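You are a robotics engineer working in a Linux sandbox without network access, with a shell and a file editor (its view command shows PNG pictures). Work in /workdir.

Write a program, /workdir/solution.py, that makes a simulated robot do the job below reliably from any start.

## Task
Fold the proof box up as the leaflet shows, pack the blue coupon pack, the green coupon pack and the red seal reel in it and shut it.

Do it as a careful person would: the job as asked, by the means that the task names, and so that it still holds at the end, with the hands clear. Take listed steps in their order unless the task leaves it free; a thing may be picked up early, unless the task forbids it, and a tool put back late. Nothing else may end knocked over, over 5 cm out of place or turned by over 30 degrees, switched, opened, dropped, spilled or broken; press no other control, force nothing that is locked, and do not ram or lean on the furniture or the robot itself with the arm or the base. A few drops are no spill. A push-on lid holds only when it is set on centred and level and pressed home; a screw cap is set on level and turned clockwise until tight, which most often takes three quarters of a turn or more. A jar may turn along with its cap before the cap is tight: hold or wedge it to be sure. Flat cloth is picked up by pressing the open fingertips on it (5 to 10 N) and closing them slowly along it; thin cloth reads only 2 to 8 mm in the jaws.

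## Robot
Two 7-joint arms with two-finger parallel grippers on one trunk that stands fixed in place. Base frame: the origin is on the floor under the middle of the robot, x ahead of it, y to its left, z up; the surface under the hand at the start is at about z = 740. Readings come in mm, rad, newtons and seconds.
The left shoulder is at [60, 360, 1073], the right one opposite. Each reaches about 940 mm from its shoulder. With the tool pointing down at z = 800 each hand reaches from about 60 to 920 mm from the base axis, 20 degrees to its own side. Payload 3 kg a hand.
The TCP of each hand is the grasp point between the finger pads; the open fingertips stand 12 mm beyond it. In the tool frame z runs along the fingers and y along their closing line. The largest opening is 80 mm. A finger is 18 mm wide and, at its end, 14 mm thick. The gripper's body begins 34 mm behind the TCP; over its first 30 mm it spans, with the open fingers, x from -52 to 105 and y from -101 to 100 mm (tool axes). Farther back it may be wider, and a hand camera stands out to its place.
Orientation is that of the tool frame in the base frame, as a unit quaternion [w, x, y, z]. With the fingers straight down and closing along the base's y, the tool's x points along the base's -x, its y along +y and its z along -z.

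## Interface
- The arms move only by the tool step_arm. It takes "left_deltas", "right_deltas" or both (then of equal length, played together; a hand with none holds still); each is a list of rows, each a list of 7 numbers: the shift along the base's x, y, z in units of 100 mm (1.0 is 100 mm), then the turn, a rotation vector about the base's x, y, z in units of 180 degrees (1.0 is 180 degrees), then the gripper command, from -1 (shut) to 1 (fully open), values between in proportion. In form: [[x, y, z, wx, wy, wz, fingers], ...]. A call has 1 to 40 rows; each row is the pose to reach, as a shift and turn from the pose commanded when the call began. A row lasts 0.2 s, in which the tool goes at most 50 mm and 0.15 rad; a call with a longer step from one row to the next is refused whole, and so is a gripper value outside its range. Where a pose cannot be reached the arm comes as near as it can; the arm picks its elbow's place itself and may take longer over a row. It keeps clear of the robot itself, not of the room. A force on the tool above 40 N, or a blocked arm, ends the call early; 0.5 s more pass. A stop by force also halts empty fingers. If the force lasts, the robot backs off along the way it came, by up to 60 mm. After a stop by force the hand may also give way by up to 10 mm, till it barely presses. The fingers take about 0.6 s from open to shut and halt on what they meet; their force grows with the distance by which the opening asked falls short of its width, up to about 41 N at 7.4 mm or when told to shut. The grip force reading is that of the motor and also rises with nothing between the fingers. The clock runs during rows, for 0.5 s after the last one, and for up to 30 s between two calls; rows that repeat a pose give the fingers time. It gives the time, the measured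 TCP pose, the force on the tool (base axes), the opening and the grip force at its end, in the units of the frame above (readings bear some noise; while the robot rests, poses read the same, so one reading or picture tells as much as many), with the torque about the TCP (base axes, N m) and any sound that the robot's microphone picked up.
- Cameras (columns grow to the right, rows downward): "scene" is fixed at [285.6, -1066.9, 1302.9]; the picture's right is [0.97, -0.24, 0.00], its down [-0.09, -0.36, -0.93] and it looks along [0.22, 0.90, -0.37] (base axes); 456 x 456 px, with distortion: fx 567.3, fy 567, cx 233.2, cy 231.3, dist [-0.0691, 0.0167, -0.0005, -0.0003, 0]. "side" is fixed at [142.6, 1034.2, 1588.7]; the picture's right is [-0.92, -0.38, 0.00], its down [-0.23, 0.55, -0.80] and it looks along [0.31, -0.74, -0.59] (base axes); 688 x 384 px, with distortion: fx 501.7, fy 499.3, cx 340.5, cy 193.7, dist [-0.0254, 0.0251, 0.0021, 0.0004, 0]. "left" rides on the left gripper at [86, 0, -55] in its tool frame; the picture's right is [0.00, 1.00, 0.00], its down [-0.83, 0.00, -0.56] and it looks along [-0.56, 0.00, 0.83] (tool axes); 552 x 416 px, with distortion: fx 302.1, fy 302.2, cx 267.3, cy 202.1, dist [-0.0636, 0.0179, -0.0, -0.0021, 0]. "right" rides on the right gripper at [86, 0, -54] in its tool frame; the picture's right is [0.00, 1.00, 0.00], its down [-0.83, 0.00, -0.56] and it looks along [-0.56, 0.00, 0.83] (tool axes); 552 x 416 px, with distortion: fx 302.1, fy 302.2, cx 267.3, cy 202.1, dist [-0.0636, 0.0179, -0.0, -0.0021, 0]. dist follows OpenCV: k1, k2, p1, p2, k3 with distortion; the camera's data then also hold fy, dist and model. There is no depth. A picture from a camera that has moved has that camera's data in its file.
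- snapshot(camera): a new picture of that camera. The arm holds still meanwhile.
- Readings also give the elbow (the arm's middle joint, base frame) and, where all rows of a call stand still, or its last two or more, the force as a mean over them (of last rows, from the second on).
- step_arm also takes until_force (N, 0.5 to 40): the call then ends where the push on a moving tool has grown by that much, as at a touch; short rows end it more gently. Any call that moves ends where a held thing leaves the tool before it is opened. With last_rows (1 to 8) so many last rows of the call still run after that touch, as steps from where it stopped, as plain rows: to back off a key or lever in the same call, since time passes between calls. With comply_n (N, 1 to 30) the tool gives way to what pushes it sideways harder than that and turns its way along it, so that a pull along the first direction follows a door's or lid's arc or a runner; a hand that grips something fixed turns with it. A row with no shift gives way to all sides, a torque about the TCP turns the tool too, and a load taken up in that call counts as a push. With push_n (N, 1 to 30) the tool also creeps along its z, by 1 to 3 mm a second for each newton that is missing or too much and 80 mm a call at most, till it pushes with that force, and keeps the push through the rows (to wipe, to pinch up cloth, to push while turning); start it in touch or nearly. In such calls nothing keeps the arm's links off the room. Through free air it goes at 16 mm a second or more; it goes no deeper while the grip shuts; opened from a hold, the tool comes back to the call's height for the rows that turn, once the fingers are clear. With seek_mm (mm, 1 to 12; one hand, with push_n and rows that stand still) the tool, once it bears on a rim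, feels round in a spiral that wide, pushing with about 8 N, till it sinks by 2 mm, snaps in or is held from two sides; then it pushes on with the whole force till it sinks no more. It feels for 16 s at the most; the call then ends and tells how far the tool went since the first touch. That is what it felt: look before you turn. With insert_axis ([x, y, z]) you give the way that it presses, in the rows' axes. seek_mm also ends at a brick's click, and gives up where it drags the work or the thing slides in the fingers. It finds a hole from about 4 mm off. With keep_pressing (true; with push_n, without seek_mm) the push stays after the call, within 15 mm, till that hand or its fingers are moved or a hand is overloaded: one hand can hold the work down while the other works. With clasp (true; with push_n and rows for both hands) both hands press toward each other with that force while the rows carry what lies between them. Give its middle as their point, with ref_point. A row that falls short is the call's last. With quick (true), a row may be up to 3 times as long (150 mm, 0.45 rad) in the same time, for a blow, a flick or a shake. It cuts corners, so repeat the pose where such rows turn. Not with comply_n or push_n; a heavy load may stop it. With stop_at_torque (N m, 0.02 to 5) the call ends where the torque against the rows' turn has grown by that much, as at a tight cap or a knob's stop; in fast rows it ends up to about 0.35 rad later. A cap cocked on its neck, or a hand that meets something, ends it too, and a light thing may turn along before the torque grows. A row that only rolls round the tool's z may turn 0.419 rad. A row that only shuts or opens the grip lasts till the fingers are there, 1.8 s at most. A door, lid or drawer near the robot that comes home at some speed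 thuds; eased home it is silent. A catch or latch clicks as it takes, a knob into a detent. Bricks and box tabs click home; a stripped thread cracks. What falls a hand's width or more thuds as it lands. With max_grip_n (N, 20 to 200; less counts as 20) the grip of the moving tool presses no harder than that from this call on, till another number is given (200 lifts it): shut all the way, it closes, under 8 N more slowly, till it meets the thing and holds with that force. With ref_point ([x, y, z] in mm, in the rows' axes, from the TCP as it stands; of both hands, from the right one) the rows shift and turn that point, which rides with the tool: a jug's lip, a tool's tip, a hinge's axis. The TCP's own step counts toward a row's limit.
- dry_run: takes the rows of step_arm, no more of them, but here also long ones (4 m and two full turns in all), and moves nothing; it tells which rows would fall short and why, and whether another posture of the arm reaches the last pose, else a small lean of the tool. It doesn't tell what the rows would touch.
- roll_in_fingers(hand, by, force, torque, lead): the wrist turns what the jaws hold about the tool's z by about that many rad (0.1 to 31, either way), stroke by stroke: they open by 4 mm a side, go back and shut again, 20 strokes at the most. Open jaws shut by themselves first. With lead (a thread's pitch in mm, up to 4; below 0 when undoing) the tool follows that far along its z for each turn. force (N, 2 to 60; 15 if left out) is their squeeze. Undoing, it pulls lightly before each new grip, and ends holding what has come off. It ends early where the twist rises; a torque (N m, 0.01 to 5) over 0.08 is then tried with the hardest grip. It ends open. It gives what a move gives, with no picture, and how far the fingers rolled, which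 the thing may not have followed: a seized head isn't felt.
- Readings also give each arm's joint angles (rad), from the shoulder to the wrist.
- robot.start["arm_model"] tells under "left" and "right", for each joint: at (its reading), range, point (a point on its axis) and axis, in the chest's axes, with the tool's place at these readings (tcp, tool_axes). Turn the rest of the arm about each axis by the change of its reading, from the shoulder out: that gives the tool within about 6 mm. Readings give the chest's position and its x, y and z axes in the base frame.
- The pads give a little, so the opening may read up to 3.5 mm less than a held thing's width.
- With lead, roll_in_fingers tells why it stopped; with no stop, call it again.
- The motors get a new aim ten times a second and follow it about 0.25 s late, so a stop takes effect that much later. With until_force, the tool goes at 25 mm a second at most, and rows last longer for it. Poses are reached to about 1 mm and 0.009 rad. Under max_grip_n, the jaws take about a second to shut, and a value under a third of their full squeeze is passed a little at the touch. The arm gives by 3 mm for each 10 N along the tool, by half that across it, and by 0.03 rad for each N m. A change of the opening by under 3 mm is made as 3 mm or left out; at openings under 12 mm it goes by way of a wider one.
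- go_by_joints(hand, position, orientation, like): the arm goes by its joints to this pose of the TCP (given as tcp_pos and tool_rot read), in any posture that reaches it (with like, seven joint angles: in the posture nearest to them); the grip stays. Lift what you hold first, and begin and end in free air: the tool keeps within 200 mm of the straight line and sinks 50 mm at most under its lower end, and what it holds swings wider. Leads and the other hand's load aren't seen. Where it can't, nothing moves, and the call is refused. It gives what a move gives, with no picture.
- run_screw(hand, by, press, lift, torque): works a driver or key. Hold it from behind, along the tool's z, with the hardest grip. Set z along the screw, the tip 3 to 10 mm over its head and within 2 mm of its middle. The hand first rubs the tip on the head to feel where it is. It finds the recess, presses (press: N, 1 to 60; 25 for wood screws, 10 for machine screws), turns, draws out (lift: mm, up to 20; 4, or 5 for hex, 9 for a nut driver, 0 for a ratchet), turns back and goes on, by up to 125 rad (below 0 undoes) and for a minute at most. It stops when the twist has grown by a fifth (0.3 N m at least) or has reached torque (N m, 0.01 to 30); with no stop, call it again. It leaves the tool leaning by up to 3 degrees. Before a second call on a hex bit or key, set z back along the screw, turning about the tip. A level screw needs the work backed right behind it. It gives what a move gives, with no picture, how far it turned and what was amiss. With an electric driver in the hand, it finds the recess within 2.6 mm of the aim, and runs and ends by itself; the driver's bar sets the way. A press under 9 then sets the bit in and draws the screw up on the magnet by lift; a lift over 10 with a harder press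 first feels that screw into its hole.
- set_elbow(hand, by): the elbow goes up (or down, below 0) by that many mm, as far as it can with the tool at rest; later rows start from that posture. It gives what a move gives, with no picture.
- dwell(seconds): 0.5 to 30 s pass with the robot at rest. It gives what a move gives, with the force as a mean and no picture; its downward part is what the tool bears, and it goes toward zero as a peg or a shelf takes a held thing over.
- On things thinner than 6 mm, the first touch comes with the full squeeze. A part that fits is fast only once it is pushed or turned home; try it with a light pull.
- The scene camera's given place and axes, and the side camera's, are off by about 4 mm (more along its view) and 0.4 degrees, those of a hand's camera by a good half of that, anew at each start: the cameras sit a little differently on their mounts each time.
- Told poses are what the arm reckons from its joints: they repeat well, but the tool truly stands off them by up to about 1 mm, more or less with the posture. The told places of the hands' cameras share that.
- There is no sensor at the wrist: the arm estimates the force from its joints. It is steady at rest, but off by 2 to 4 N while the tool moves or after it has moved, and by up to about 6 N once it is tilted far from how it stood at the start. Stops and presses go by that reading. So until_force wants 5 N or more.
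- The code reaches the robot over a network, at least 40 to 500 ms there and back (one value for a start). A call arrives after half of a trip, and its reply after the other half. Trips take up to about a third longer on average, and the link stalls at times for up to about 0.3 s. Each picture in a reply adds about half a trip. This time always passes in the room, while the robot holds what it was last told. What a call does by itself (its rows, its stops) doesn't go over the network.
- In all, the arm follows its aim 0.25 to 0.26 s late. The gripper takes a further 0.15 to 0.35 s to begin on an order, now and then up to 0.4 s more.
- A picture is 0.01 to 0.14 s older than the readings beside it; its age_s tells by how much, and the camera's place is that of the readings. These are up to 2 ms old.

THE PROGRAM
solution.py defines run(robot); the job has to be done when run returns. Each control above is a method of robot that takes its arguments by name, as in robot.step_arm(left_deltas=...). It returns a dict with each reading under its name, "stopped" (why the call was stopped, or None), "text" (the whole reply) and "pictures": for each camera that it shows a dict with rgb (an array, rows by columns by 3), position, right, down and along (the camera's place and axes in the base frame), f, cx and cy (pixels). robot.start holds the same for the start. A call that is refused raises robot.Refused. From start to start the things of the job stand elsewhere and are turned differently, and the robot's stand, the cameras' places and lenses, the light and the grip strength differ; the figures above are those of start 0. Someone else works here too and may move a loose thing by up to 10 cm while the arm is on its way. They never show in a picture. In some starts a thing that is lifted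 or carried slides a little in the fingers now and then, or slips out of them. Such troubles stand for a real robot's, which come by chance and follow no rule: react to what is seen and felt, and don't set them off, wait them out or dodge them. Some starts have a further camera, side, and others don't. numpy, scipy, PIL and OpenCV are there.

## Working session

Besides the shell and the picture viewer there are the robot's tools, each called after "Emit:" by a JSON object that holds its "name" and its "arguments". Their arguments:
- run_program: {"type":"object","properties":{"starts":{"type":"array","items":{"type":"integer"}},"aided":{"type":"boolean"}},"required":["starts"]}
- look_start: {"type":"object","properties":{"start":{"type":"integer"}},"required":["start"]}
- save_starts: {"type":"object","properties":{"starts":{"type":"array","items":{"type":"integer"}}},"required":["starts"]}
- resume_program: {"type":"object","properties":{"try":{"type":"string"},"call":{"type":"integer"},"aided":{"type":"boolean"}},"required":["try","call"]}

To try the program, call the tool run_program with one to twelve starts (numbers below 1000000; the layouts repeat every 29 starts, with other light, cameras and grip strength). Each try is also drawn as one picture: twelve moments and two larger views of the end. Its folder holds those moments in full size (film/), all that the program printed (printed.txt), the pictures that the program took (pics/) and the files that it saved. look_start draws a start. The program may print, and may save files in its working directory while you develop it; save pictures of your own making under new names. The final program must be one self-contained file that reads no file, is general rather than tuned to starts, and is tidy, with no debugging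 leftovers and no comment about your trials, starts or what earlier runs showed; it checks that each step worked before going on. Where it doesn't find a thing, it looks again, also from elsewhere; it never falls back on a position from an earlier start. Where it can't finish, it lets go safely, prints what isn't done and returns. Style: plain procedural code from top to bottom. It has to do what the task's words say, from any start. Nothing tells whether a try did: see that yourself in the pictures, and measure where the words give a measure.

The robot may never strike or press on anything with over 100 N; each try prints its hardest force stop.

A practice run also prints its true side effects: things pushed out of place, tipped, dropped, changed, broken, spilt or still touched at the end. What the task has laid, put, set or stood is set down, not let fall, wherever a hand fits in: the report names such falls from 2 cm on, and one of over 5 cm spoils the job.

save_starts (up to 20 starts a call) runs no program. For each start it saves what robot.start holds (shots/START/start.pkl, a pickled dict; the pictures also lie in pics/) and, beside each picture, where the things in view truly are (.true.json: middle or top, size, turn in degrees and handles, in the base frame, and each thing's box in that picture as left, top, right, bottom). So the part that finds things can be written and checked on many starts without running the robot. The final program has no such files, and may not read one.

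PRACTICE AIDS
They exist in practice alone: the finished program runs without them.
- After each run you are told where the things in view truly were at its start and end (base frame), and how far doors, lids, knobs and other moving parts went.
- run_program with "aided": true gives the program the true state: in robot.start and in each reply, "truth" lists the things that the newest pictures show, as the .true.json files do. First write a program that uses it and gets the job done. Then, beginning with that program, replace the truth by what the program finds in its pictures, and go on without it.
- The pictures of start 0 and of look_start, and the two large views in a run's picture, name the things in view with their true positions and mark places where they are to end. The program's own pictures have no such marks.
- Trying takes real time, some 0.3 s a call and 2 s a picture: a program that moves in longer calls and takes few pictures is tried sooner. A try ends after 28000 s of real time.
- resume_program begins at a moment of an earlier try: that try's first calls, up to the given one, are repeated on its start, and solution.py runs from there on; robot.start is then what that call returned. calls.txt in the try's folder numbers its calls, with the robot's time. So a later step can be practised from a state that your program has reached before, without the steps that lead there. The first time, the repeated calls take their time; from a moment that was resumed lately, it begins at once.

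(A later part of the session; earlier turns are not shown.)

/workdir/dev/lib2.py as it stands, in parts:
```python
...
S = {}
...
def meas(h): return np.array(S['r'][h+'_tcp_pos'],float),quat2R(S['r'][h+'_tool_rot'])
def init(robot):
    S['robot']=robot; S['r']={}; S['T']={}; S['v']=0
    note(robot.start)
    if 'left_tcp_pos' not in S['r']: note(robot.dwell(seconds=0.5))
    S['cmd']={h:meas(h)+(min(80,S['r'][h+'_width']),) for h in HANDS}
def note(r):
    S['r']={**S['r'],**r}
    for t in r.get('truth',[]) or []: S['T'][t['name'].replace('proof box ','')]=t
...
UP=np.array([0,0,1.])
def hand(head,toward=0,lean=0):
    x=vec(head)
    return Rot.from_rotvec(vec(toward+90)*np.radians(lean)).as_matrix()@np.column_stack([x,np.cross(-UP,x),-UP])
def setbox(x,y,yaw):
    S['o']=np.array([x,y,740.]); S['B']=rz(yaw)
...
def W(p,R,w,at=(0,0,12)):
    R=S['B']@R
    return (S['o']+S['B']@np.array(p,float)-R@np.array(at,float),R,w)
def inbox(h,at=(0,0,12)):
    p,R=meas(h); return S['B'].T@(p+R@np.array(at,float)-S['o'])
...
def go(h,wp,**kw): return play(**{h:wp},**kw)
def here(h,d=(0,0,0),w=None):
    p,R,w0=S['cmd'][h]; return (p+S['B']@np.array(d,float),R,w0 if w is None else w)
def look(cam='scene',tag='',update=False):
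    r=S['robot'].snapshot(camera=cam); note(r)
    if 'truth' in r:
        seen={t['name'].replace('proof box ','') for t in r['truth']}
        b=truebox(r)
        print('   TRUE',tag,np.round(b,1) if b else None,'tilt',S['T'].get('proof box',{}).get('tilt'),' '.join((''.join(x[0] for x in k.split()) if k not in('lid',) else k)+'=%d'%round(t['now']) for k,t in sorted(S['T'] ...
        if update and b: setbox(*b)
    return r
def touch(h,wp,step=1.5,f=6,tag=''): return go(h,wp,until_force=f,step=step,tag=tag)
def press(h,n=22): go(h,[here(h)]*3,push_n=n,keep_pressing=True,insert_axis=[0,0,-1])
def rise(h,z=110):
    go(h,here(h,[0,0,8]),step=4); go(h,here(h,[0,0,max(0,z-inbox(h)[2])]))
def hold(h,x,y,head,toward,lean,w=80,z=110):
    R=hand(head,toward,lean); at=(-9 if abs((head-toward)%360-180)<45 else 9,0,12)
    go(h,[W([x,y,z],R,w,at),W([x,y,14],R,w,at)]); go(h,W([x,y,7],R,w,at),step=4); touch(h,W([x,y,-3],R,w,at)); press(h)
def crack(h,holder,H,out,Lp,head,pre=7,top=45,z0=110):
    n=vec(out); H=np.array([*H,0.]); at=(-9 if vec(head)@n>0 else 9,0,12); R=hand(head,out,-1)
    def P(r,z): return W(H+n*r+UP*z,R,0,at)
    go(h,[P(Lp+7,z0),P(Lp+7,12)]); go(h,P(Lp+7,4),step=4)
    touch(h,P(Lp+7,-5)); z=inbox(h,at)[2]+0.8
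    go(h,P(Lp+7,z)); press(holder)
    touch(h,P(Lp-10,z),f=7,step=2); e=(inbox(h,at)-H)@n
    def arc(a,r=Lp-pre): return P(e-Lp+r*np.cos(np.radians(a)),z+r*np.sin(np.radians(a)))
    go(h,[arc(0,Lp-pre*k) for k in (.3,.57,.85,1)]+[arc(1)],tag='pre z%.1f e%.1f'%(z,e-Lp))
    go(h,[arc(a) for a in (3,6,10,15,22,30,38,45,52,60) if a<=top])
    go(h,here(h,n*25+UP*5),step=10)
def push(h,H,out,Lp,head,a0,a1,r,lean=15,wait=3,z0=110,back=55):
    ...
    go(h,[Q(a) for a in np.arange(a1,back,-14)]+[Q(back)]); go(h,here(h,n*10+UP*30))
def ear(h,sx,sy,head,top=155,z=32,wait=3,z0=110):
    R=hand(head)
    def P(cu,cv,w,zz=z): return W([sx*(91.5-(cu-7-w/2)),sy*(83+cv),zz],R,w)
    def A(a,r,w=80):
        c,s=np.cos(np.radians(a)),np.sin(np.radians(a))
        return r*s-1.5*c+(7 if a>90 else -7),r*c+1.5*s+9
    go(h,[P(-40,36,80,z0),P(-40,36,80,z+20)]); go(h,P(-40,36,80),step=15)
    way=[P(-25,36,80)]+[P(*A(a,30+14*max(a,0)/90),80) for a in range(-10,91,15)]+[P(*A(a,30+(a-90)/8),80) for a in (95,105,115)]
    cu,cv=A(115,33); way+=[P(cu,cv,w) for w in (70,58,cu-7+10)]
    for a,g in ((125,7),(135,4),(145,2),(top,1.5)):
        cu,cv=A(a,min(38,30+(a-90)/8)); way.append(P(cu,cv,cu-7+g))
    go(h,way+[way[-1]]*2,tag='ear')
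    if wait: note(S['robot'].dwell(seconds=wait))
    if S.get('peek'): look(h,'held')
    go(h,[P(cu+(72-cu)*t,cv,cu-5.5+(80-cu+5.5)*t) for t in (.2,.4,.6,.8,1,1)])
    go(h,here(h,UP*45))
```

Emit:
{"name": "run_program", "arguments": {"starts": [22], "aided": true}}

```text
start 22: the program ran to its end; ended at 87 s after 54 calls; force stops 0; side effects: proof box lid is still touched; picture: runs/020_start22/film.png
truly, at the start (base frame, mm): proof box middle [510.0, -61.0, 741.0], turned 1.0 degrees; blue coupon pack middle [430.0, 335.0, 750.0], turned 130.0 degrees; proof box inside top [510.0, -59.0, 743.0], turned 1.0 degrees; green coupon pack middle [722.0, 280.0, 750.0], turned 160.0 degrees; red seal reel middle [462.0, -420.0, 751.0], turned 150.0 degrees; leaflet middle [796.0, -174.0, 873.0], turned -97.0 degrees; proof box right front ear middle [627.0, -172.0, 741.0], turned to -0.0 degrees (shut 90.0, open 0.0); proof box inner wall middle [512.0, -226.0, 741.0], turned to 0.0 degrees (shut 90.0, open 0.0); proof box wall top middle [512.0, -199.0, 741.0], turned to -0.0 degrees (shut 90.0, open 0.0); proof box front wall middle [511.0, -172.0, 741.0], turned to -0.0 degrees (shut 90.0, open 0.0); proof box lid flap middle [506.0, 256.0, 741.0], turned to 0.0 degrees (shut 90.0, open 0.0); proof box lid middle [507.0, 155.0, 741.0], turned to 0.0 degrees (shut 90.0, open 0.0); proof box right side middle [626.0, -60.0, 741.0], turned to 0.0 degrees (shut 90.0, open 0.0); proof box left lid wing middle [402.0, 157.0, 741.0], turned to 0.0 degrees (shut 90.0, open 0.0); proof box left front ear middle [396.0, -175.0, 741.0], turned to -0.0 degrees (shut 90.0, open 0.0); proof box right lid wing middle [613.0, 160.0, 741.0],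 turned to 0.0 degrees (shut 90.0, open 0.0)
truly, at the end (base frame, mm): proof box middle [518.0, -59.0, 742.0], turned 2.0 degrees; blue coupon pack middle [430.0, 335.0, 750.0], turned 130.0 degrees; proof box inside top [518.0, -58.0, 743.0], turned 2.0 degrees; green coupon pack middle [722.0, 280.0, 750.0], turned 160.0 degrees; red seal reel middle [462.0, -420.0, 751.0], turned 150.0 degrees; proof box lid middle [512.0, 157.0, 741.0], turned to 0.2 degrees (shut 90.0, open 0.0); proof box left lid wing middle [406.0, 157.0, 741.0], turned to 0.1 degrees (shut 90.0, open 0.0); proof box lid flap middle [509.0, 258.0, 741.0], turned to 0.1 degrees (shut 90.0, open 0.0); proof box back wall middle [515.0, 51.0, 742.0], turned to -0.2 degrees (shut 90.0, open 0.0); proof box right lid wing middle [617.0, 163.0, 741.0], turned to 0.1 degrees (shut 90.0, open 0.0); proof box left side middle [420.0, -62.0, 765.0], turned to 73.2 degrees (shut 90.0, open 0.0); proof box left back ear middle [416.0, 48.0, 765.0], turned to 0.1 degrees (shut 90.0, open 0.0); proof box right back ear middle [612.0, 54.0, 765.0], turned to 0.1 degrees (shut 90.0, open 0.0); proof box left front ear middle [423.0, -175.0, 765.0], turned to -0.0 degrees (shut 90.0, open 0.0); proof box front wall middle [521.0, -170.0, 742.0], turned to 0.0 degrees (shut 90.0, open 0.0); proof box right side middle [615.0, -57.0, 765.0], turned to 76.6 degrees (shut 90.0, open 0.0)
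truly, parts that move: proof box right front ear turns from 90 (shut) to 0 (open) degrees: -0 at the start, -0 to -0 on the way, -0 at the end; proof box inner wall turns from 90 (shut) to 0 (open) degrees: 0 at the start, 0 to 0 on the way, -0 at the end; proof box wall top turns from 90 (shut) to 0 (open) degrees: -0 at the start, -0 to -0 on the way, -0 at the end; proof box front wall turns from 90 (shut) to 0 (open) degrees: -0 at the start, -0 to -0 on the way, 0 at the end; proof box lid flap turns from 90 (shut) to 0 (open) degrees: 0 at the start, 0 to 0.1 on the way, 0.1 at the end; proof box lid turns from 90 (shut) to 0 (open) degrees: 0 at the start, -0.2 to 0.2 on the way, 0.2 at the end; proof box right side turns from 90 (shut) to 0 (open) degrees: 0 at the start, 0 to 131.9 on the way, 76.6 at the end; proof box left lid wing turns from 90 (shut) to 0 (open) degrees: 0 at the start, 0 to 0.1 on the way, 0.1 at the end
[19] pre z1.3 e-0.8 r tip [-145.3    4.6    0.8] err [-4.5 -0.4 -1.4] rot 0.6 F [-12.2  -0.1   1.5] w 0.0 
   TRUE  [514.  -60.4   1.2] tilt 0 ls=13
[37] pre z1.3 e2.6 r tip [148.6   3.1   2.6] err [ 4.4 -1.8  0.5] rot 0.6 F [12.8  0.6 -2. ] w 0.0 
   TRUE  [509.6 -61.4   0.3] tilt 0 ls=13 rs=14
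[57] push r tip [75.2 29.9 26.3] err [ 0.7 -0.1  1.9] rot 0.3 F [1.6 1.2 5.4] w 0.0 
   TRUE held [506.4 -61.6  -0.3] tilt 0 rs=132
   TRUE  [506.4 -61.6  -0.3] tilt 0 rs=77
[76] push r tip [-75.   31.1  26.2] err [-0.6  1.   1.8] rot 0.2 F [-3.3  2.   4.7] w 0.0 
   TRUE held [518.  -59.4   1.7] tilt 0 ls=126 rs=77
   TRUE  [518.2 -59.4   1.8] tilt 0 ls=73
   TRUE  [517.8 -59.4   1.7] tilt 0 ls=73 rs=77
```

```bash
cd /workdir; cat > dev/e2.py <<'E'
def run(robot):
    init(robot); setbox(517.8,-59.4,1.7); S['peek']=1
    L,F='left','right'
    go(F,W([-60,-120,130],hand(270),80))
    for sx,sy in ((-1,-1),(1,-1),(1,1),(-1,1)):
        ear(F,sx,sy,270); look(F,update=True); rise(F)
    go(F,W([0,-200,200],hand(180),80)); look(F); look('scene')
E
cat dev/lib2.py dev/e2.py > solution.py
```

```text
(no output)
```

Emit:
{"name": "resume_program", "arguments": {"try": "runs/020_start22", "call": 54, "aided": true}}

```text
start 22: the program ran to its end; ended at 110 s after 14 calls; force stops 1, the hardest at 40 N; side effects: proof box lid is still touched; picture: runs/021_start22/film.png
truly, at the start (base frame, mm): proof box middle [510.0, -61.0, 741.0], turned 1.0 degrees; blue coupon pack middle [430.0, 335.0, 750.0], turned 130.0 degrees; proof box inside top [510.0, -59.0, 743.0], turned 1.0 degrees; green coupon pack middle [722.0, 280.0, 750.0], turned 160.0 degrees; red seal reel middle [462.0, -420.0, 751.0], turned 150.0 degrees; leaflet middle [796.0, -174.0, 873.0], turned -97.0 degrees; proof box right front ear middle [627.0, -172.0, 741.0], turned to -0.0 degrees (shut 90.0, open 0.0); proof box inner wall middle [512.0, -226.0, 741.0], turned to 0.0 degrees (shut 90.0, open 0.0); proof box wall top middle [512.0, -199.0, 741.0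], turned to -0.0 degrees (shut 90.0, open 0.0); proof box front wall middle [511.0, -172.0, 741.0], turned to -0.0 degrees (shut 90.0, open 0.0); proof box lid flap middle [506.0, 256.0, 741.0], turned to 0.0 degrees (shut 90.0, open 0.0); proof box lid middle [507.0, 155.0, 741.0], turned to 0.0 degrees (shut 90.0, open 0.0); proof box right side middle [626.0, -60.0, 741.0], turned to 0.0 degrees (shut 90.0, open 0.0); proof box left lid wing middle [402.0, 157.0, 741.0], turned to 0.0 degrees (shut 90.0, open 0.0); proof box left front ear middle [396.0, -175.0, 741.0], turned to -0.0 degrees (shut 90.0, open 0.0); proof box right lid wing middle [613.0, 160.0, 741.0], turned to 0.0 degrees (shut 90.0, open 0.0)
truly, at the end (base frame, mm): proof box middle [518.0, -59.0, 741.0], turned 2.0 degrees; blue coupon pack middle [430.0, 335.0, 750.0], turned 130.0 degrees; proof box inside top [518.0, -57.0, 743.0], turned 2.0 degrees; green coupon pack middle [722.0, 280.0, 750.0], turned 160.0 degrees; red seal reel middle [462.0, -420.0, 751.0], turned 150.0 degrees; proof box lid middle [511.0, 157.0, 741.0], turned to 0.0 degrees (shut 90.0, open 0.0); proof box right front ear middle [618.0, -169.0, 765.0], turned to -0.0 degrees (shut 90.0, open 0.0); proof box lid flap middle [508.0, 258.0, 742.0], turned to 0.1 degrees (shut 90.0, open 0.0); proof box left lid wing middle [405.0, 157.0, 742.0], turned to 0.2 degrees (shut 90.0, open 0.0); proof box back wall middle [514.0, 52.0, 741.0], turned to -0.0 degrees (shut 90.0, open 0.0); proof box right lid wing middle [617.0, 163.0, 742.0], turned to 0.1 degrees (shut 90.0, open 0.0); proof box left back ear middle [416.0, 48.0, 764.0], turned to 0.1 degrees (shut 90.0, open 0.0); leaflet middle [847.0, -179.0,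 873.0], turned -99.0 degrees; proof box right back ear middle [611.0, 54.0, 765.0], turned to 0.1 degrees (shut 90.0, open 0.0); proof box right side middle [615.0, -56.0, 765.0], turned to 76.5 degrees (shut 90.0, open 0.0); proof box front wall middle [521.0, -170.0, 742.0], turned to 0.0 degrees (shut 90.0, open 0.0)
truly, parts that move: proof box right front ear turns from 90 (shut) to 0 (open) degrees: -0 at the start, -0 to -0 on the way, -0 at the end; proof box inner wall turns from 90 (shut) to 0 (open) degrees: 0 at the start, 0 to 0 on the way, -0 at the end; proof box wall top turns from 90 (shut) to 0 (open) degrees: -0 at the start, -0 to -0 on the way, -0 at the end; proof box front wall turns from 90 (shut) to 0 (open) degrees: -0 at the start, -0 to -0 on the way, 0 at the end; proof box lid flap turns from 90 (shut) to 0 (open) degrees: 0 at the start, 0 to 0.1 on the way, 0.1 at the end; proof box lid turns from 90 (shut) to 0 (open) degrees: 0 at the start, -0.2 to 0.2 on the way, 0 at the end; proof box right side turns from 90 (shut) to 0 (open) degrees: 0 at the start, 0 to 131.9 on the way, 76.5 at the end; proof box left lid wing turns from 90 (shut) to 0 (open) degrees: 0 at the start, 0 to 0.2 on the way, 0.2 at the end
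[97] ear r tip [-83.5 -58.4  31.6] err [-0.  -0.2 -0.4] rot 0.3 F [-1.4 -0.8 -1. ] w 18.8 
   TRUE held [517.6 -59.4   1.6] tilt 0 lfe=155 ls=90
   TRUE  [517.6 -59.4   1.6] tilt 0 lfe=89 ls=73
[110]  r tip [ 178.8 -118.7   37.9] err [0.3 0.3 5.9] rot 0.2 F [-1.8  2.5 -0.6] w 80.0 stopped in row 2 (right hand): the force on the tool passed its limit at 40 N (the reading
   TRUE  [517.7 -59.3   1.7] tilt 0 rs=76
```

```bash
cd /workdir; python3 - <<'E'
s=open('dev/lib2.py').read()
i=s.index('def ear(')
s=s[:i]+'''def ear(h,sx,sy,head,top=155,z=32,wait=3,z0=110):
    R=hand(head)
    def P(u,v,w,zz=z): return W([sx*(91.5-u),sy*(83+v),zz],R,w)
    def K(a,r):
        c,s=np.cos(np.radians(a)),np.sin(np.radians(a))
        return r*s-1.5*c,r*c+1.5*s+9
    go(h,[P(-38,42,0,z0),P(-38,42,0,z+22)]); go(h,P(-38,42,0),step=12)
    way=[P(-27,42,0)]+[P(K(a,34)[0]-14,K(a,34)[1],0) for a in range(0,91,15)]+[P(15,10.5,70)]+[P(10,10.5,70)]*4
    for a,r,g in ((100,43,25),(110,41,18),(120,39,12),(128,38,8),(136,38,5),(143,38,3),(149,38,2),(top,38,1.5)):
        u,v=K(a,r); way.append(P((u-g)/2,v,u+g))
    go(h,way+[way[-1]]*2,tag='ear')
    if wait: note(S['robot'].dwell(seconds=wait))
    if S.get('peek'): look(h,'held')
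    w=u+g
    go(h,[P((u-g)/2,v,w+12)]*2+[P((u-g)/2+20*t,v,w+12+(68-w)*t) for t in (.25,.5,.75,1,1,1)])
    go(h,here(h,UP*45))
'''
open('dev/lib2.py','w').write(s)
E
cat dev/lib2.py dev/e2.py > solution.py
```

```text
(no output)
```

Emit:
{"name": "resume_program", "arguments": {"try": "runs/020_start22", "call": 54, "aided": true}}

```text
start 22: the program ran to its end; ended at 164 s after 44 calls; force stops 0; side effects: proof box lid is still touched; picture: runs/022_start22/film.png
truly, at the start (base frame, mm): proof box middle [510.0, -61.0, 741.0], turned 1.0 degrees; blue coupon pack middle [430.0, 335.0, 750.0], turned 130.0 degrees; proof box inside top [510.0, -59.0, 743.0], turned 1.0 degrees; green coupon pack middle [722.0, 280.0, 750.0], turned 160.0 degrees; red seal reel middle [462.0, -420.0, 751.0], turned 150.0 degrees; leaflet middle [796.0, -174.0, 873.0], turned -97.0 degrees; proof box right front ear middle [627.0, -172.0, 741.0], turned to -0.0 degrees (shut 90.0, open 0.0); proof box inner wall middle [512.0, -226.0, 741.0], turned to 0.0 degrees (shut 90.0, open 0.0); proof box wall top middle [512.0, -199.0, 741.0], turned to -0.0 degrees (shut 90.0, open 0.0); proof box front wall middle [511.0, -172.0, 741.0], turned to -0.0 degrees (shut 90.0, open 0.0); proof box lid flap middle [506.0, 256.0, 741.0], turned to 0.0 degrees (shut 90.0, open 0.0); proof box lid middle [507.0, 155.0, 741.0], turned to 0.0 degrees (shut 90.0, open 0.0); proof box right side middle [626.0, -60.0, 741.0], turned to 0.0 degrees (shut 90.0, open 0.0); proof box left lid wing middle [402.0, 157.0, 741.0], turned to 0.0 degrees (shut 90.0, open 0.0); proof box left front ear middle [396.0, -175.0, 741.0], turned to -0.0 degrees (shut 90.0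, open 0.0); proof box right lid wing middle [613.0, 160.0, 741.0], turned to 0.0 degrees (shut 90.0, open 0.0)
truly, at the end (base frame, mm): proof box middle [516.0, -60.0, 742.0], turned 1.0 degrees; blue coupon pack middle [430.0, 335.0, 750.0], turned 130.0 degrees; proof box inside top [516.0, -58.0, 743.0], turned 1.0 degrees; green coupon pack middle [722.0, 280.0, 750.0], turned 160.0 degrees; red seal reel middle [462.0, -420.0, 751.0], turned 150.0 degrees; proof box lid middle [511.0, 156.0, 741.0], turned to 0.5 degrees (shut 90.0, open 0.0); proof box left lid wing middle [405.0, 157.0, 742.0], turned to 0.2 degrees (shut 90.0, open 0.0); proof box lid flap middle [508.0, 257.0, 741.0], turned to 0.1 degrees (shut 90.0, open 0.0); proof box back wall middle [513.0, 51.0, 742.0], turned to -0.6 degrees (shut 90.0, open 0.0); proof box right lid wing middle [616.0, 162.0, 742.0], turned to 0.1 degrees (shut 90.0, open 0.0); proof box left back ear middle [442.0, 22.0, 772.0], turned to 89.5 degrees (shut 90.0, open 0.0); proof box right back ear middle [585.0, 25.0, 771.0], turned to 89.8 degrees (shut 90.0, open 0.0); proof box inner wall middle [520.0, -225.0, 742.0], turned to 0.0 degrees (shut 90.0, open 0.0); proof box wall top middle [519.0, -198.0, 742.0], turned to 0.0 degrees (shut 90.0, open 0.0); proof box left front ear middle [448.0, -145.0, 773.0], turned to 90.0 degrees (shut 90.0, open 0.0); proof box right front ear middle [586.0, -141.0, 772.0], turned to 90.7 degrees (shut 90.0, open 0.0)
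truly, parts that move: proof box right front ear turns from 90 (shut) to 0 (open) degrees: -0 at the start, -0 to 157.1 on the way, 90.7 at the end; proof box inner wall turns from 90 (shut) to 0 (open) degrees: 0 at the start, 0 to 0 on the way, 0 at the end; proof box wall top turns from 90 (shut) to 0 (open) degrees: -0 at the start, -0 to -0 on the way, 0 at the end; proof box front wall turns from 90 (shut) to 0 (open) degrees: -0 at the start, -0.1 to 0.1 on the way, 0.1 at the end; proof box lid flap turns from 90 (shut) to 0 (open) degrees: 0 at the start, 0 to 0.1 on the way, 0.1 at the end; proof box lid turns from 90 (shut) to 0 (open) degrees: 0 at the start, 0 to 0.5 on the way, 0.5 at the end; proof box right side turns from 90 (shut) to 0 (open) degrees: 0 at the start, 0 to 90.6 on the way, 76.9 at the end; proof box left lid wing turns from 90 (shut) to 0 (open) degrees: 0 at the start, 0 to 0.2 on the way, 0.2 at the end
[98] ear r tip [-83.3 -58.1  31.9] err [ 0.3  0.  -0.1] rot 0.4 F [-0.6  0.3 -1.8] w 18.8 
   TRUE held [517.  -59.4   1.5] tilt 0 lfe=156 ls=92
   TRUE  [517.  -59.4   1.5] tilt 0 lfe=90 ls=73
[116] ear r tip [ 83.7 -58.   31.8] err [ 0.2  0.2 -0.2] rot 0.3 F [ 0.1 -0.4 -1. ] w 17.6 
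   TRUE held [516.8 -59.4   1.5] tilt 0 rfe=157 rs=90
   TRUE  [516.8 -59.4   1.5] tilt 0 rfe=91 rs=77
[133] ear r tip [84.  57.7 31.7] err [ 0.5 -0.6 -0.3] rot 0.3 F [-1.5  1.6 -0.2] w 18.8 
   TRUE held [515.8 -59.9   1.3] tilt 0 ls=73 rbe=156 rfe=91 rs=88
   TRUE  [515.8 -59.9   1.3] tilt 0 ls=73 rbe=90 rfe=91 rs=77
[151] ear r tip [-83.1  58.2  32. ] err [ 0.4 -0.   0. ] rot 0.5 F [-0.8  2.3  0.1] w 18.9 
   TRUE held [515.8 -60.2   1.3] tilt 0 lbe=155 lfe=90 ls=90 rbe=90 rs=77
   TRUE  [515.8 -60.2   1.3] tilt 0 lbe=90 lfe=90 ls=74 rbe=90 rs=77
   TRUE  [516.1 -59.9   1.4] tilt 0 lbe=90 lfe=90 rbe=90 rfe=91
   TRUE  [516.1 -59.9   1.4] tilt 0 lbe=90 lfe=90 rbe=90 rfe=91
```

```bash
cd /workdir; python3 dev/mont.py last 2 1.3 -2 -1
```

```text
runs/022_start22 (593, 1436, 3) 11
```

View /workdir/dev/a.png

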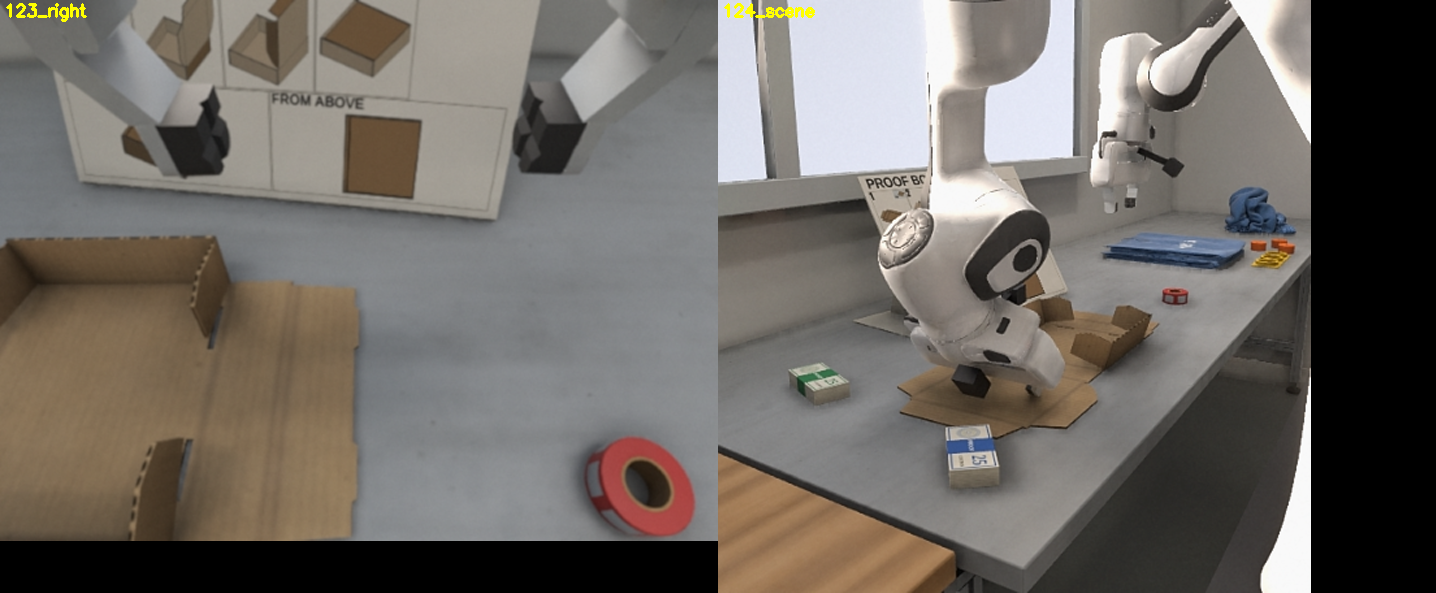

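```bash
cd /workdir
python3 - <<'E'
s=open('dev/lib2.py').read()
s=s.replace("go(h,P(Lp+7,z)); press(holder)","go(h,P(Lp+7,z))\n    if holder: press(holder)")
s+='''def clamp(h,sx,y=40,lean=35,z=27,z0=110):
    R=hand(270,90,lean); X=sx*91.5
    go(h,[W([X+sx*6,y,z0],R,60),W([X+sx*6,y,z+35],R,60)]); go(h,W([X+sx*6,y,z],R,60),step=12)
    go(h,[W([X,y,z],R,w) for w in (40,25,12,0,0,0,0)]); go(h,W([X,y,z-2.5],R,0),tag='clamp')
'''
open('dev/lib2.py','w').write(s)
E
cat > dev/e2.py <<'E'
def run(robot):
    init(robot); setbox(516.1,-59.9,1.4); S['peek']=1
    L,F='left','right'
    rise(L); clamp(L,-1); look(L); look(F,update=True)
    go(F,W([-50,-196,110],hand(270),0))
    crack(F,None,(-50,-86.5),270,102.5,270,pre=5,top=30); look(F); look('scene')
E
cat dev/lib2.py dev/e2.py > solution.py; tail -3 runs/022_start22/calls.txt
```

```text
96 163.6 s step_arm
97 163.7 s snapshot
98 163.8 s snapshot
```

Emit:
{"name": "resume_program", "arguments": {"try": "runs/022_start22", "call": 98, "aided": true}}

```text
start 22: the program ran to its end; ended at 188 s after 19 calls; force stops 0; side effects: proof box left side is still touched; picture: runs/023_start22/film.png
truly, at the start (base frame, mm): proof box middle [510.0, -61.0, 741.0], turned 1.0 degrees; blue coupon pack middle [430.0, 335.0, 750.0], turned 130.0 degrees; proof box inside top [510.0, -59.0, 743.0], turned 1.0 degrees; green coupon pack middle [722.0, 280.0, 750.0], turned 160.0 degrees; red seal reel middle [462.0, -420.0, 751.0], turned 150.0 degrees; leaflet middle [796.0, -174.0, 873.0], turned -97.0 degrees; proof box right front ear middle [627.0, -172.0, 741.0], turned to -0.0 degrees (shut 90.0, open 0.0); proof box inner wall middle [512.0, -226.0, 741.0], turned to 0.0 degrees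 (shut 90.0, open 0.0); proof box wall top middle [512.0, -199.0, 741.0], turned to -0.0 degrees (shut 90.0, open 0.0); proof box front wall middle [511.0, -172.0, 741.0], turned to -0.0 degrees (shut 90.0, open 0.0); proof box lid flap middle [506.0, 256.0, 741.0], turned to 0.0 degrees (shut 90.0, open 0.0); proof box lid middle [507.0, 155.0, 741.0], turned to 0.0 degrees (shut 90.0, open 0.0); proof box right side middle [626.0, -60.0, 741.0], turned to 0.0 degrees (shut 90.0, open 0.0); proof box left lid wing middle [402.0, 157.0, 741.0], turned to 0.0 degrees (shut 90.0, open 0.0); proof box left front ear middle [396.0, -175.0, 741.0], turned to -0.0 degrees (shut 90.0, open 0.0); proof box right lid wing middle [613.0, 160.0, 741.0], turned to 0.0 degrees (shut 90.0, open 0.0)
truly, at the end (base frame, mm): proof box middle [515.0, -57.0, 742.0], turned 1.0 degrees; blue coupon pack middle [430.0, 335.0, 750.0], turned 130.0 degrees; proof box inside top [515.0, -56.0, 743.0], turned 1.0 degrees; green coupon pack middle [722.0, 280.0, 750.0], turned 160.0 degrees; red seal reel middle [462.0, -420.0, 751.0], turned 150.0 degrees; proof box left side middle [423.0, -59.0, 766.0], turned to 89.8 degrees (shut 90.0, open 0.0); proof box left back ear middle [448.0, 28.0, 766.0], turned to 82.3 degrees (shut 90.0, open 0.0); proof box inner wall middle [518.0, -222.0, 742.0], turned to 0.3 degrees (shut 90.0, open 0.0); proof box wall top middle [518.0, -195.0, 742.0], turned to 0.1 degrees (shut 90.0, open 0.0); proof box back wall middle [512.0, 53.0, 742.0], turned to 0.0 degrees (shut 90.0, open 0.0); proof box front wall middle [517.0, -168.0, 742.0], turned to -0.2 degrees (shut 90.0, open 0.0); proof box left front ear middle [454.0, -142.0, 766.0], turned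 to 89.9 degrees (shut 90.0, open 0.0); proof box right back ear middle [584.0, 28.0, 771.0], turned to 89.6 degrees (shut 90.0, open 0.0); proof box right front ear middle [585.0, -139.0, 772.0], turned to 90.4 degrees (shut 90.0, open 0.0); proof box left lid wing middle [404.0, 160.0, 742.0], turned to 0.3 degrees (shut 90.0, open 0.0); proof box right side middle [612.0, -55.0, 765.0], turned to 76.6 degrees (shut 90.0, open 0.0)
truly, parts that move: proof box right front ear turns from 90 (shut) to 0 (open) degrees: -0 at the start, -0 to 157.1 on the way, 90.4 at the end; proof box inner wall turns from 90 (shut) to 0 (open) degrees: 0 at the start, 0 to 0.3 on the way, 0.3 at the end; proof box wall top turns from 90 (shut) to 0 (open) degrees: -0 at the start, -0 to 0.3 on the way, 0.1 at the end; proof box front wall turns from 90 (shut) to 0 (open) degrees: -0 at the start, -0.3 to 1.5 on the way, -0.2 at the end; proof box lid flap turns from 90 (shut) to 0 (open) degrees: 0 at the start, 0 to 0.1 on the way, 0.1 at the end; proof box lid turns from 90 (shut) to 0 (open) degrees: 0 at the start, -0.1 to 0.5 on the way, -0.1 at the end; proof box right side turns from 90 (shut) to 0 (open) degrees: 0 at the start, 0 to 90.6 on the way, 76.6 at the end; proof box left lid wing turns from 90 (shut) to 0 (open) degrees: 0 at the start, 0 to 0.3 on the way, 0.3 at the end
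[173] clamp l tip [-93.4  39.6  20.6] err [-1.9 -0.5 -3.8] rot 0.4 F [-0.1 -3.   9.8] w 2.5 
   TRUE  [514.2 -59.9   1.3] tilt 0 lbe=82 lfe=90 ls=90 rbe=90 rfe=90 rs=77
   TRUE  [514.6 -59.9   1.5] tilt 0 lbe=82 lfe=90 ls=90 rbe=90 rfe=90 rs=77
[185] pre z1.2 e-1.9 r tip [ -49.8 -193.6    3.3] err [ 0.3 -2.5  0.2] rot 0.3 F [ 1.6 -6.4 -1.4] w 0.0 
   TRUE  [514.8 -57.2   1.3] tilt 0 lbe=82 lfe=90 ls=90 rbe=90 rfe=90 rs=77
   TRUE  [514.8 -57.2   1.3] tilt 0 lbe=82 lfe=90 ls=90 rbe=90 rfe=90 rs=77
```

```bash
cd /workdir; python3 - <<'E'
s=open('dev/lib2.py').read()
s=s.replace("go(h,here(h,[0,0,max(0,z-inbox(h)[2])]))","go(h,[here(h,[0,0,max(0,z-inbox(h)[2])])]*2); S['cmd'][h]=meas(h)+(S['cmd'][h][2],)")
s=s.replace("at=(-9 if abs((head-toward)%360-180)<45 else 9,0,12)","at=(-9 if abs((head-toward)%360-180)<45 else 0,0,12)")
open('dev/lib2.py','w').write(s)
E
cat > dev/e2.py <<'E'
def run(robot):
    init(robot); setbox(516.1,-59.9,1.4); S['peek']=1
    L,F='left','right'
    rise(L); go(F,W([0,-230,130],hand(270),0)); go(L,W([0,100,130],hand(180),0)); hold(L,0,30,180,90,8,w=0)
    look(L,update=True)
    crack(F,L,(0,-86.5),270,100,270,pre=7,top=45); look(F); look('scene')
E
cat dev/lib2.py dev/e2.py > solution.py
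```

```text
(no output)
```

Emit:
{"name": "resume_program", "arguments": {"try": "runs/022_start22", "call": 98, "aided": true}}

```text
start 22: the program ran to its end; ended at 192 s after 20 calls; force stops 0; side effects: proof box is still touched; picture: runs/024_start22/film.png
truly, at the start (base frame, mm): proof box middle [510.0, -61.0, 741.0], turned 1.0 degrees; blue coupon pack middle [430.0, 335.0, 750.0], turned 130.0 degrees; proof box inside top [510.0, -59.0, 743.0], turned 1.0 degrees; green coupon pack middle [722.0, 280.0, 750.0], turned 160.0 degrees; red seal reel middle [462.0, -420.0, 751.0], turned 150.0 degrees; leaflet middle [796.0, -174.0, 873.0], turned -97.0 degrees; proof box right front ear middle [627.0, -172.0, 741.0], turned to -0.0 degrees (shut 90.0, open 0.0); proof box inner wall middle [512.0, -226.0, 741.0], turned to 0.0 degrees (shut 90.0, open 0.0); proof box wall top middle [512.0, -199.0, 741.0], turned to -0.0 degrees (shut 90.0, open 0.0); proof box front wall middle [511.0, -172.0, 741.0], turned to -0.0 degrees (shut 90.0, open 0.0); proof box lid flap middle [506.0, 256.0, 741.0], turned to 0.0 degrees (shut 90.0, open 0.0); proof box lid middle [507.0, 155.0, 741.0], turned to 0.0 degrees (shut 90.0, open 0.0); proof box right side middle [626.0, -60.0, 741.0], turned to 0.0 degrees (shut 90.0, open 0.0); proof box left lid wing middle [402.0, 157.0, 741.0], turned to 0.0 degrees (shut 90.0, open 0.0); proof box left front ear middle [396.0, -175.0, 741.0], turned to -0.0 degrees (shut 90.0, open 0.0); proof box right lid wing middle [613.0, 160.0, 741.0], turned to 0.0 degrees (shut 90.0, open 0.0)
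truly, at the end (base frame, mm): proof box middle [517.0, -59.0, 741.0], turned 1.0 degrees; blue coupon pack middle [430.0, 335.0, 750.0], turned 130.0 degrees; proof box inside top [517.0, -57.0, 743.0], turned 1.0 degrees; green coupon pack middle [722.0, 280.0, 750.0], turned 160.0 degrees; red seal reel middle [462.0, -420.0, 751.0], turned 150.0 degrees; proof box back wall middle [515.0, 52.0, 741.0], turned to 0.2 degrees (shut 90.0, open 0.0); proof box inner wall middle [520.0, -224.0, 742.0], turned to -1.6 degrees (shut 90.0, open 0.0); proof box right back ear middle [586.0, 26.0, 771.0], turned to 89.7 degrees (shut 90.0, open 0.0); proof box left back ear middle [443.0, 23.0, 772.0], turned to 89.4 degrees (shut 90.0, open 0.0); proof box wall top middle [520.0, -197.0, 742.0], turned to 2.5 degrees (shut 90.0, open 0.0); proof box right side middle [614.0, -57.0, 765.0], turned to 76.9 degrees (shut 90.0, open 0.0); proof box left side middle [419.0, -61.0, 765.0], turned to 73.5 degrees (shut 90.0, open 0.0); proof box front wall middle [519.0, -170.0, 742.0], turned to 0.0 degrees (shut 90.0, open 0.0); proof box right front ear middle [587.0, -141.0, 772.0], turned to 90.6 degrees (shut 90.0, open 0.0); proof box left front ear middle [448.0, -144.0, 773.0], turned to 90.0 degrees (shut 90.0, open 0.0); proof box lid middle [512.0, 157.0, 742.0], turned to -0.2 degrees (shut 90.0, open 0.0)
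truly, parts that move: proof box right front ear turns from 90 (shut) to 0 (open) degrees: -0 at the start, -0 to 90.7 on the way, 90.6 at the end; proof box inner wall turns from 90 (shut) to 0 (open) degrees: 0 at the start, -1.6 to 0 on the way, -1.6 at the end; proof box wall top turns from 90 (shut) to 0 (open) degrees: -0 at the start, -0 to 2.5 on the way, 2.5 at the end; proof box front wall turns from 90 (shut) to 0 (open) degrees: -0 at the start, -0 to 0.6 on the way, 0 at the end; proof box lid flap turns from 90 (shut) to 0 (open) degrees: 0 at the start, 0 to 0.1 on the way, 0.1 at the end; proof box lid turns from 90 (shut) to 0 (open) degrees: 0 at the start, -0.2 to 0.5 on the way, -0.2 at the end; proof box right side turns from 90 (shut) to 0 (open) degrees: 0 at the start, 0 to 76.9 on the way, 76.9 at the end; proof box left lid wing turns from 90 (shut) to 0 (open) degrees: 0 at the start, 0 to 0.3 on the way, 0.3 at the end
   TRUE  [515.6 -60.4   1.6] tilt 0 lbe=90 lfe=90 ls=74 rbe=90 rfe=91 rs=77
[187] pre z1.4 e0.7 r tip [  -0.  -194.9    2.1] err [ 0.  -5.6 -1.1] rot 0.6 F [  1.2 -13.3  -1.7] w 0.0 
   TRUE  [516.8 -59.2   1.3] tilt 0 iw=-2 lbe=89 lfe=90 ls=74 rbe=90 rfe=91 rs=77 wt=2
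   TRUE  [516.8 -59.2   1.3] tilt 0 iw=-2 lbe=89 lfe=90 ls=74 rbe=90 rfe=91 rs=77 wt=2
```

```bash
cd /workdir; python3 - <<'E'
s=open('dev/lib2.py').read()
a=s.index("    go(h,[arc(0,Lp-pre*k)"); b=s.index("    go(h,here(h,n*25+UP*5)")
s=s[:a]+'''    go(h,[arc(0,Lp-pre*k) for k in (.3,.57,.85,1)],tag='pre z%.1f e%.1f'%(z,e-Lp))
    go(h,[arc(a) for a in np.degrees(np.array([.7,1.8,3.5,6,9,13,18,24,31,39,48,58,68,80])/(Lp-pre)) if a<top]+[arc(top)],tag='up')
    if S.get('peek'): look(h,'held')
'''+s[b:]
open('dev/lib2.py','w').write(s)
E
cat dev/lib2.py dev/e2.py > solution.py
```

```text
(no output)
```

Emit:
{"name": "resume_program", "arguments": {"try": "runs/022_start22", "call": 98, "aided": true}}

```text
start 22: the program ran to its end; ended at 192 s after 21 calls; force stops 0; side effects: proof box is still touched; picture: runs/025_start22/film.png
truly, at the start (base frame, mm): proof box middle [510.0, -61.0, 741.0], turned 1.0 degrees; blue coupon pack middle [430.0, 335.0, 750.0], turned 130.0 degrees; proof box inside top [510.0, -59.0, 743.0], turned 1.0 degrees; green coupon pack middle [722.0, 280.0, 750.0], turned 160.0 degrees; red seal reel middle [462.0, -420.0, 751.0], turned 150.0 degrees; leaflet middle [796.0, -174.0, 873.0], turned -97.0 degrees; proof box right front ear middle [627.0, -172.0, 741.0], turned to -0.0 degrees (shut 90.0, open 0.0); proof box inner wall middle [512.0, -226.0, 741.0], turned to 0.0 degrees (shut 90.0, open 0.0); proof box wall top middle [512.0, -199.0, 741.0], turned to -0.0 degrees (shut 90.0, open 0.0); proof box front wall middle [511.0, -172.0, 741.0], turned to -0.0 degrees (shut 90.0, open 0.0); proof box lid flap middle [506.0, 256.0, 741.0], turned to 0.0 degrees (shut 90.0, open 0.0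); proof box lid middle [507.0, 155.0, 741.0], turned to 0.0 degrees (shut 90.0, open 0.0); proof box right side middle [626.0, -60.0, 741.0], turned to 0.0 degrees (shut 90.0, open 0.0); proof box left lid wing middle [402.0, 157.0, 741.0], turned to 0.0 degrees (shut 90.0, open 0.0); proof box left front ear middle [396.0, -175.0, 741.0], turned to -0.0 degrees (shut 90.0, open 0.0); proof box right lid wing middle [613.0, 160.0, 741.0], turned to 0.0 degrees (shut 90.0, open 0.0)
truly, at the end (base frame, mm): proof box middle [517.0, -59.0, 741.0], turned 1.0 degrees; blue coupon pack middle [430.0, 335.0, 750.0], turned 130.0 degrees; proof box inside top [517.0, -57.0, 743.0], turned 1.0 degrees; green coupon pack middle [722.0, 280.0, 750.0], turned 160.0 degrees; red seal reel middle [462.0, -420.0, 751.0], turned 150.0 degrees; proof box back wall middle [514.0, 52.0, 741.0], turned to 0.2 degrees (shut 90.0, open 0.0); proof box inner wall middle [521.0, -224.0, 743.0], turned to -1.6 degrees (shut 90.0, open 0.0); proof box right back ear middle [585.0, 26.0, 771.0], turned to 89.7 degrees (shut 90.0, open 0.0); proof box left back ear middle [442.0, 23.0, 772.0], turned to 89.4 degrees (shut 90.0, open 0.0); proof box wall top middle [520.0, -197.0, 742.0], turned to 2.9 degrees (shut 90.0, open 0.0); proof box right side middle [614.0, -57.0, 765.0], turned to 76.9 degrees (shut 90.0, open 0.0); proof box left side middle [418.0, -61.0, 765.0], turned to 73.5 degrees (shut 90.0, open 0.0); proof box front wall middle [519.0, -170.0, 742.0], turned to 0.8 degrees (shut 90.0, open 0.0); proof box right front ear middle [587.0, -140.0, 772.0], turned to 90.6 degrees (shut 90.0, open 0.0); proof box left front ear middle [449.0, -144.0, 773.0], turned to 90.0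 degrees (shut 90.0, open 0.0); proof box lid middle [511.0, 157.0, 742.0], turned to -0.2 degrees (shut 90.0, open 0.0)
truly, parts that move: proof box right front ear turns from 90 (shut) to 0 (open) degrees: -0 at the start, -0 to 90.7 on the way, 90.6 at the end; proof box inner wall turns from 90 (shut) to 0 (open) degrees: 0 at the start, -1.6 to 0 on the way, -1.6 at the end; proof box wall top turns from 90 (shut) to 0 (open) degrees: -0 at the start, -0 to 2.9 on the way, 2.9 at the end; proof box front wall turns from 90 (shut) to 0 (open) degrees: -0 at the start, -0 to 0.8 on the way, 0.8 at the end; proof box lid flap turns from 90 (shut) to 0 (open) degrees: 0 at the start, 0 to 0.1 on the way, 0.1 at the end; proof box lid turns from 90 (shut) to 0 (open) degrees: 0 at the start, -0.2 to 0.5 on the way, -0.2 at the end; proof box right side turns from 90 (shut) to 0 (open) degrees: 0 at the start, 0 to 76.9 on the way, 76.9 at the end; proof box left lid wing turns from 90 (shut) to 0 (open) degrees: 0 at the start, 0 to 0.3 on the way, 0.3 at the end
   TRUE  [515.6 -60.4   1.6] tilt 0 lbe=90 lfe=90 ls=74 rbe=90 rfe=91 rs=77
[187] pre z1.2 e0.5 r tip [   0.5 -195.     1. ] err [ 0.5 -5.9 -0.4] rot 0.7 F [  0.7 -15.6  -1.3] w 0.0 
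[190] up r tip [   0.6 -161.3   67.7] err [0.5 0.5 0.6] rot 0.3 F [ 0.8  1.6 -1.1] w 0.0 
   TRUE held [516.6 -58.7   1.5] tilt 0 fw=1 iw=-2 lbe=89 lfe=90 ls=74 rbe=90 rfe=91 rs=77 wt=3
   TRUE  [516.7 -58.9   1.4] tilt 0 fw=1 iw=-2 lbe=89 lfe=90 ls=74 rbe=90 rfe=91 rs=77 wt=3
   TRUE  [516.7 -58.9   1.4] tilt 0 fw=1 iw=-2 lbe=89 lfe=90 ls=74 rbe=90 rfe=91 rs=77 wt=3
```

```bash
cd /workdir; grep -n "" runs/025_start22/calls.txt | sed -n 98,112p; cat > dev/e2.py <<'E'
def height():
    a=np.cumsum([S['T'][n]['now'] for n in ('front wall','wall top','inner wall')])
    return np.sin(np.radians(a))@[48,6.8,45.2]
def run(robot):
    init(robot); setbox(515.6,-60.4,1.6)
    L,F='left','right'; h=F
    rise(L); go(F,W([0,-230,130],hand(270),0)); go(L,W([0,100,130],hand(180),0)); hold(L,0,30,180,90,8,w=0)
    def trial(pre,zc,rows,lean=-1,X=0,head=270,dz=6):
        at=(-9,0,12) if head==270 else (0,14*np.sign(hand(head)[1,1]),12)
        R=hand(head,270,lean)
        def P(y,z): return W([X,y,z],R,0,at)
        go(h,P(-196,10)); go(h,P(-196,4),step=4); touch(h,P(-196,-5)); z0=inbox(h,at)[2]; z=z0+zc
        go(h,P(-196,z)); press(L); touch(h,P(-170,z),f=7,step=2); y=inbox(h,at)[1]
        go(h,[P(y+pre*k,z) for k in (.3,.57,.85,1)]); f=S['r'][F+'_force'][1]; zz=inbox(h,at)[2]
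        go(h,[P(y+pre,z+dz*(k+1)/rows) for k in range(rows)]); f2=S['r'][F+'_force'][1]
        note(robot.snapshot(camera=F)); h1=height(); ang=[S['T'][n]['now'] for n in ('front wall','wall top','inner wall')]
        note(robot.dwell(seconds=1)); note(robot.snapshot(camera=F)); h2=height()
        print(pre,zc,rows,lean,X,head,'z0 %.1f z %.1f y %.1f f %.0f %.0f h %.1f %.1f'%(z0,zz,y,f,f2,h1,h2),ang)
        go(h,P(-200,z+dz),step=8); go(h,[P(-200,45),P(-160,45),P(-160,12)]); touch(h,P(-160,-2),step=2); go(h,P(-160,10)); go(h,P(-125,10)); touch(h,P(-125,-2),step=2); go(h,P(-125,10))
    go(F,W([0,-200,30],hand(270),0))
    trial(7,.8,4); trial(7,.3,4); trial(4,.3,4); trial(7,.3,1); trial(4,.3,1); trial(10,.3,2); trial(7,.3,2,lean=1); trial(7,.3,2,X=50); trial(7,.3,2,X=20); trial(7,0,2)
E
cat dev/lib2.py dev/e2.py > solution.py
```

```text
98:98 163.8 s snapshot
99:99 164.9 s step_arm
100:100 166.3 s step_arm
101:101 169.3 s step_arm
102:102 172.3 s step_arm
103:103 173.9 s step_arm
104:104 174.9 s step_arm
105:105 176.3 s step_arm
106:106 177.5 s step_arm
107:107 177.6 s snapshot
108:108 179.0 s step_arm
109:109 180.0 s step_arm
110:110 181.7 s step_arm
111:111 182.5 s step_arm
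112:112 183.7 s step_arm
```

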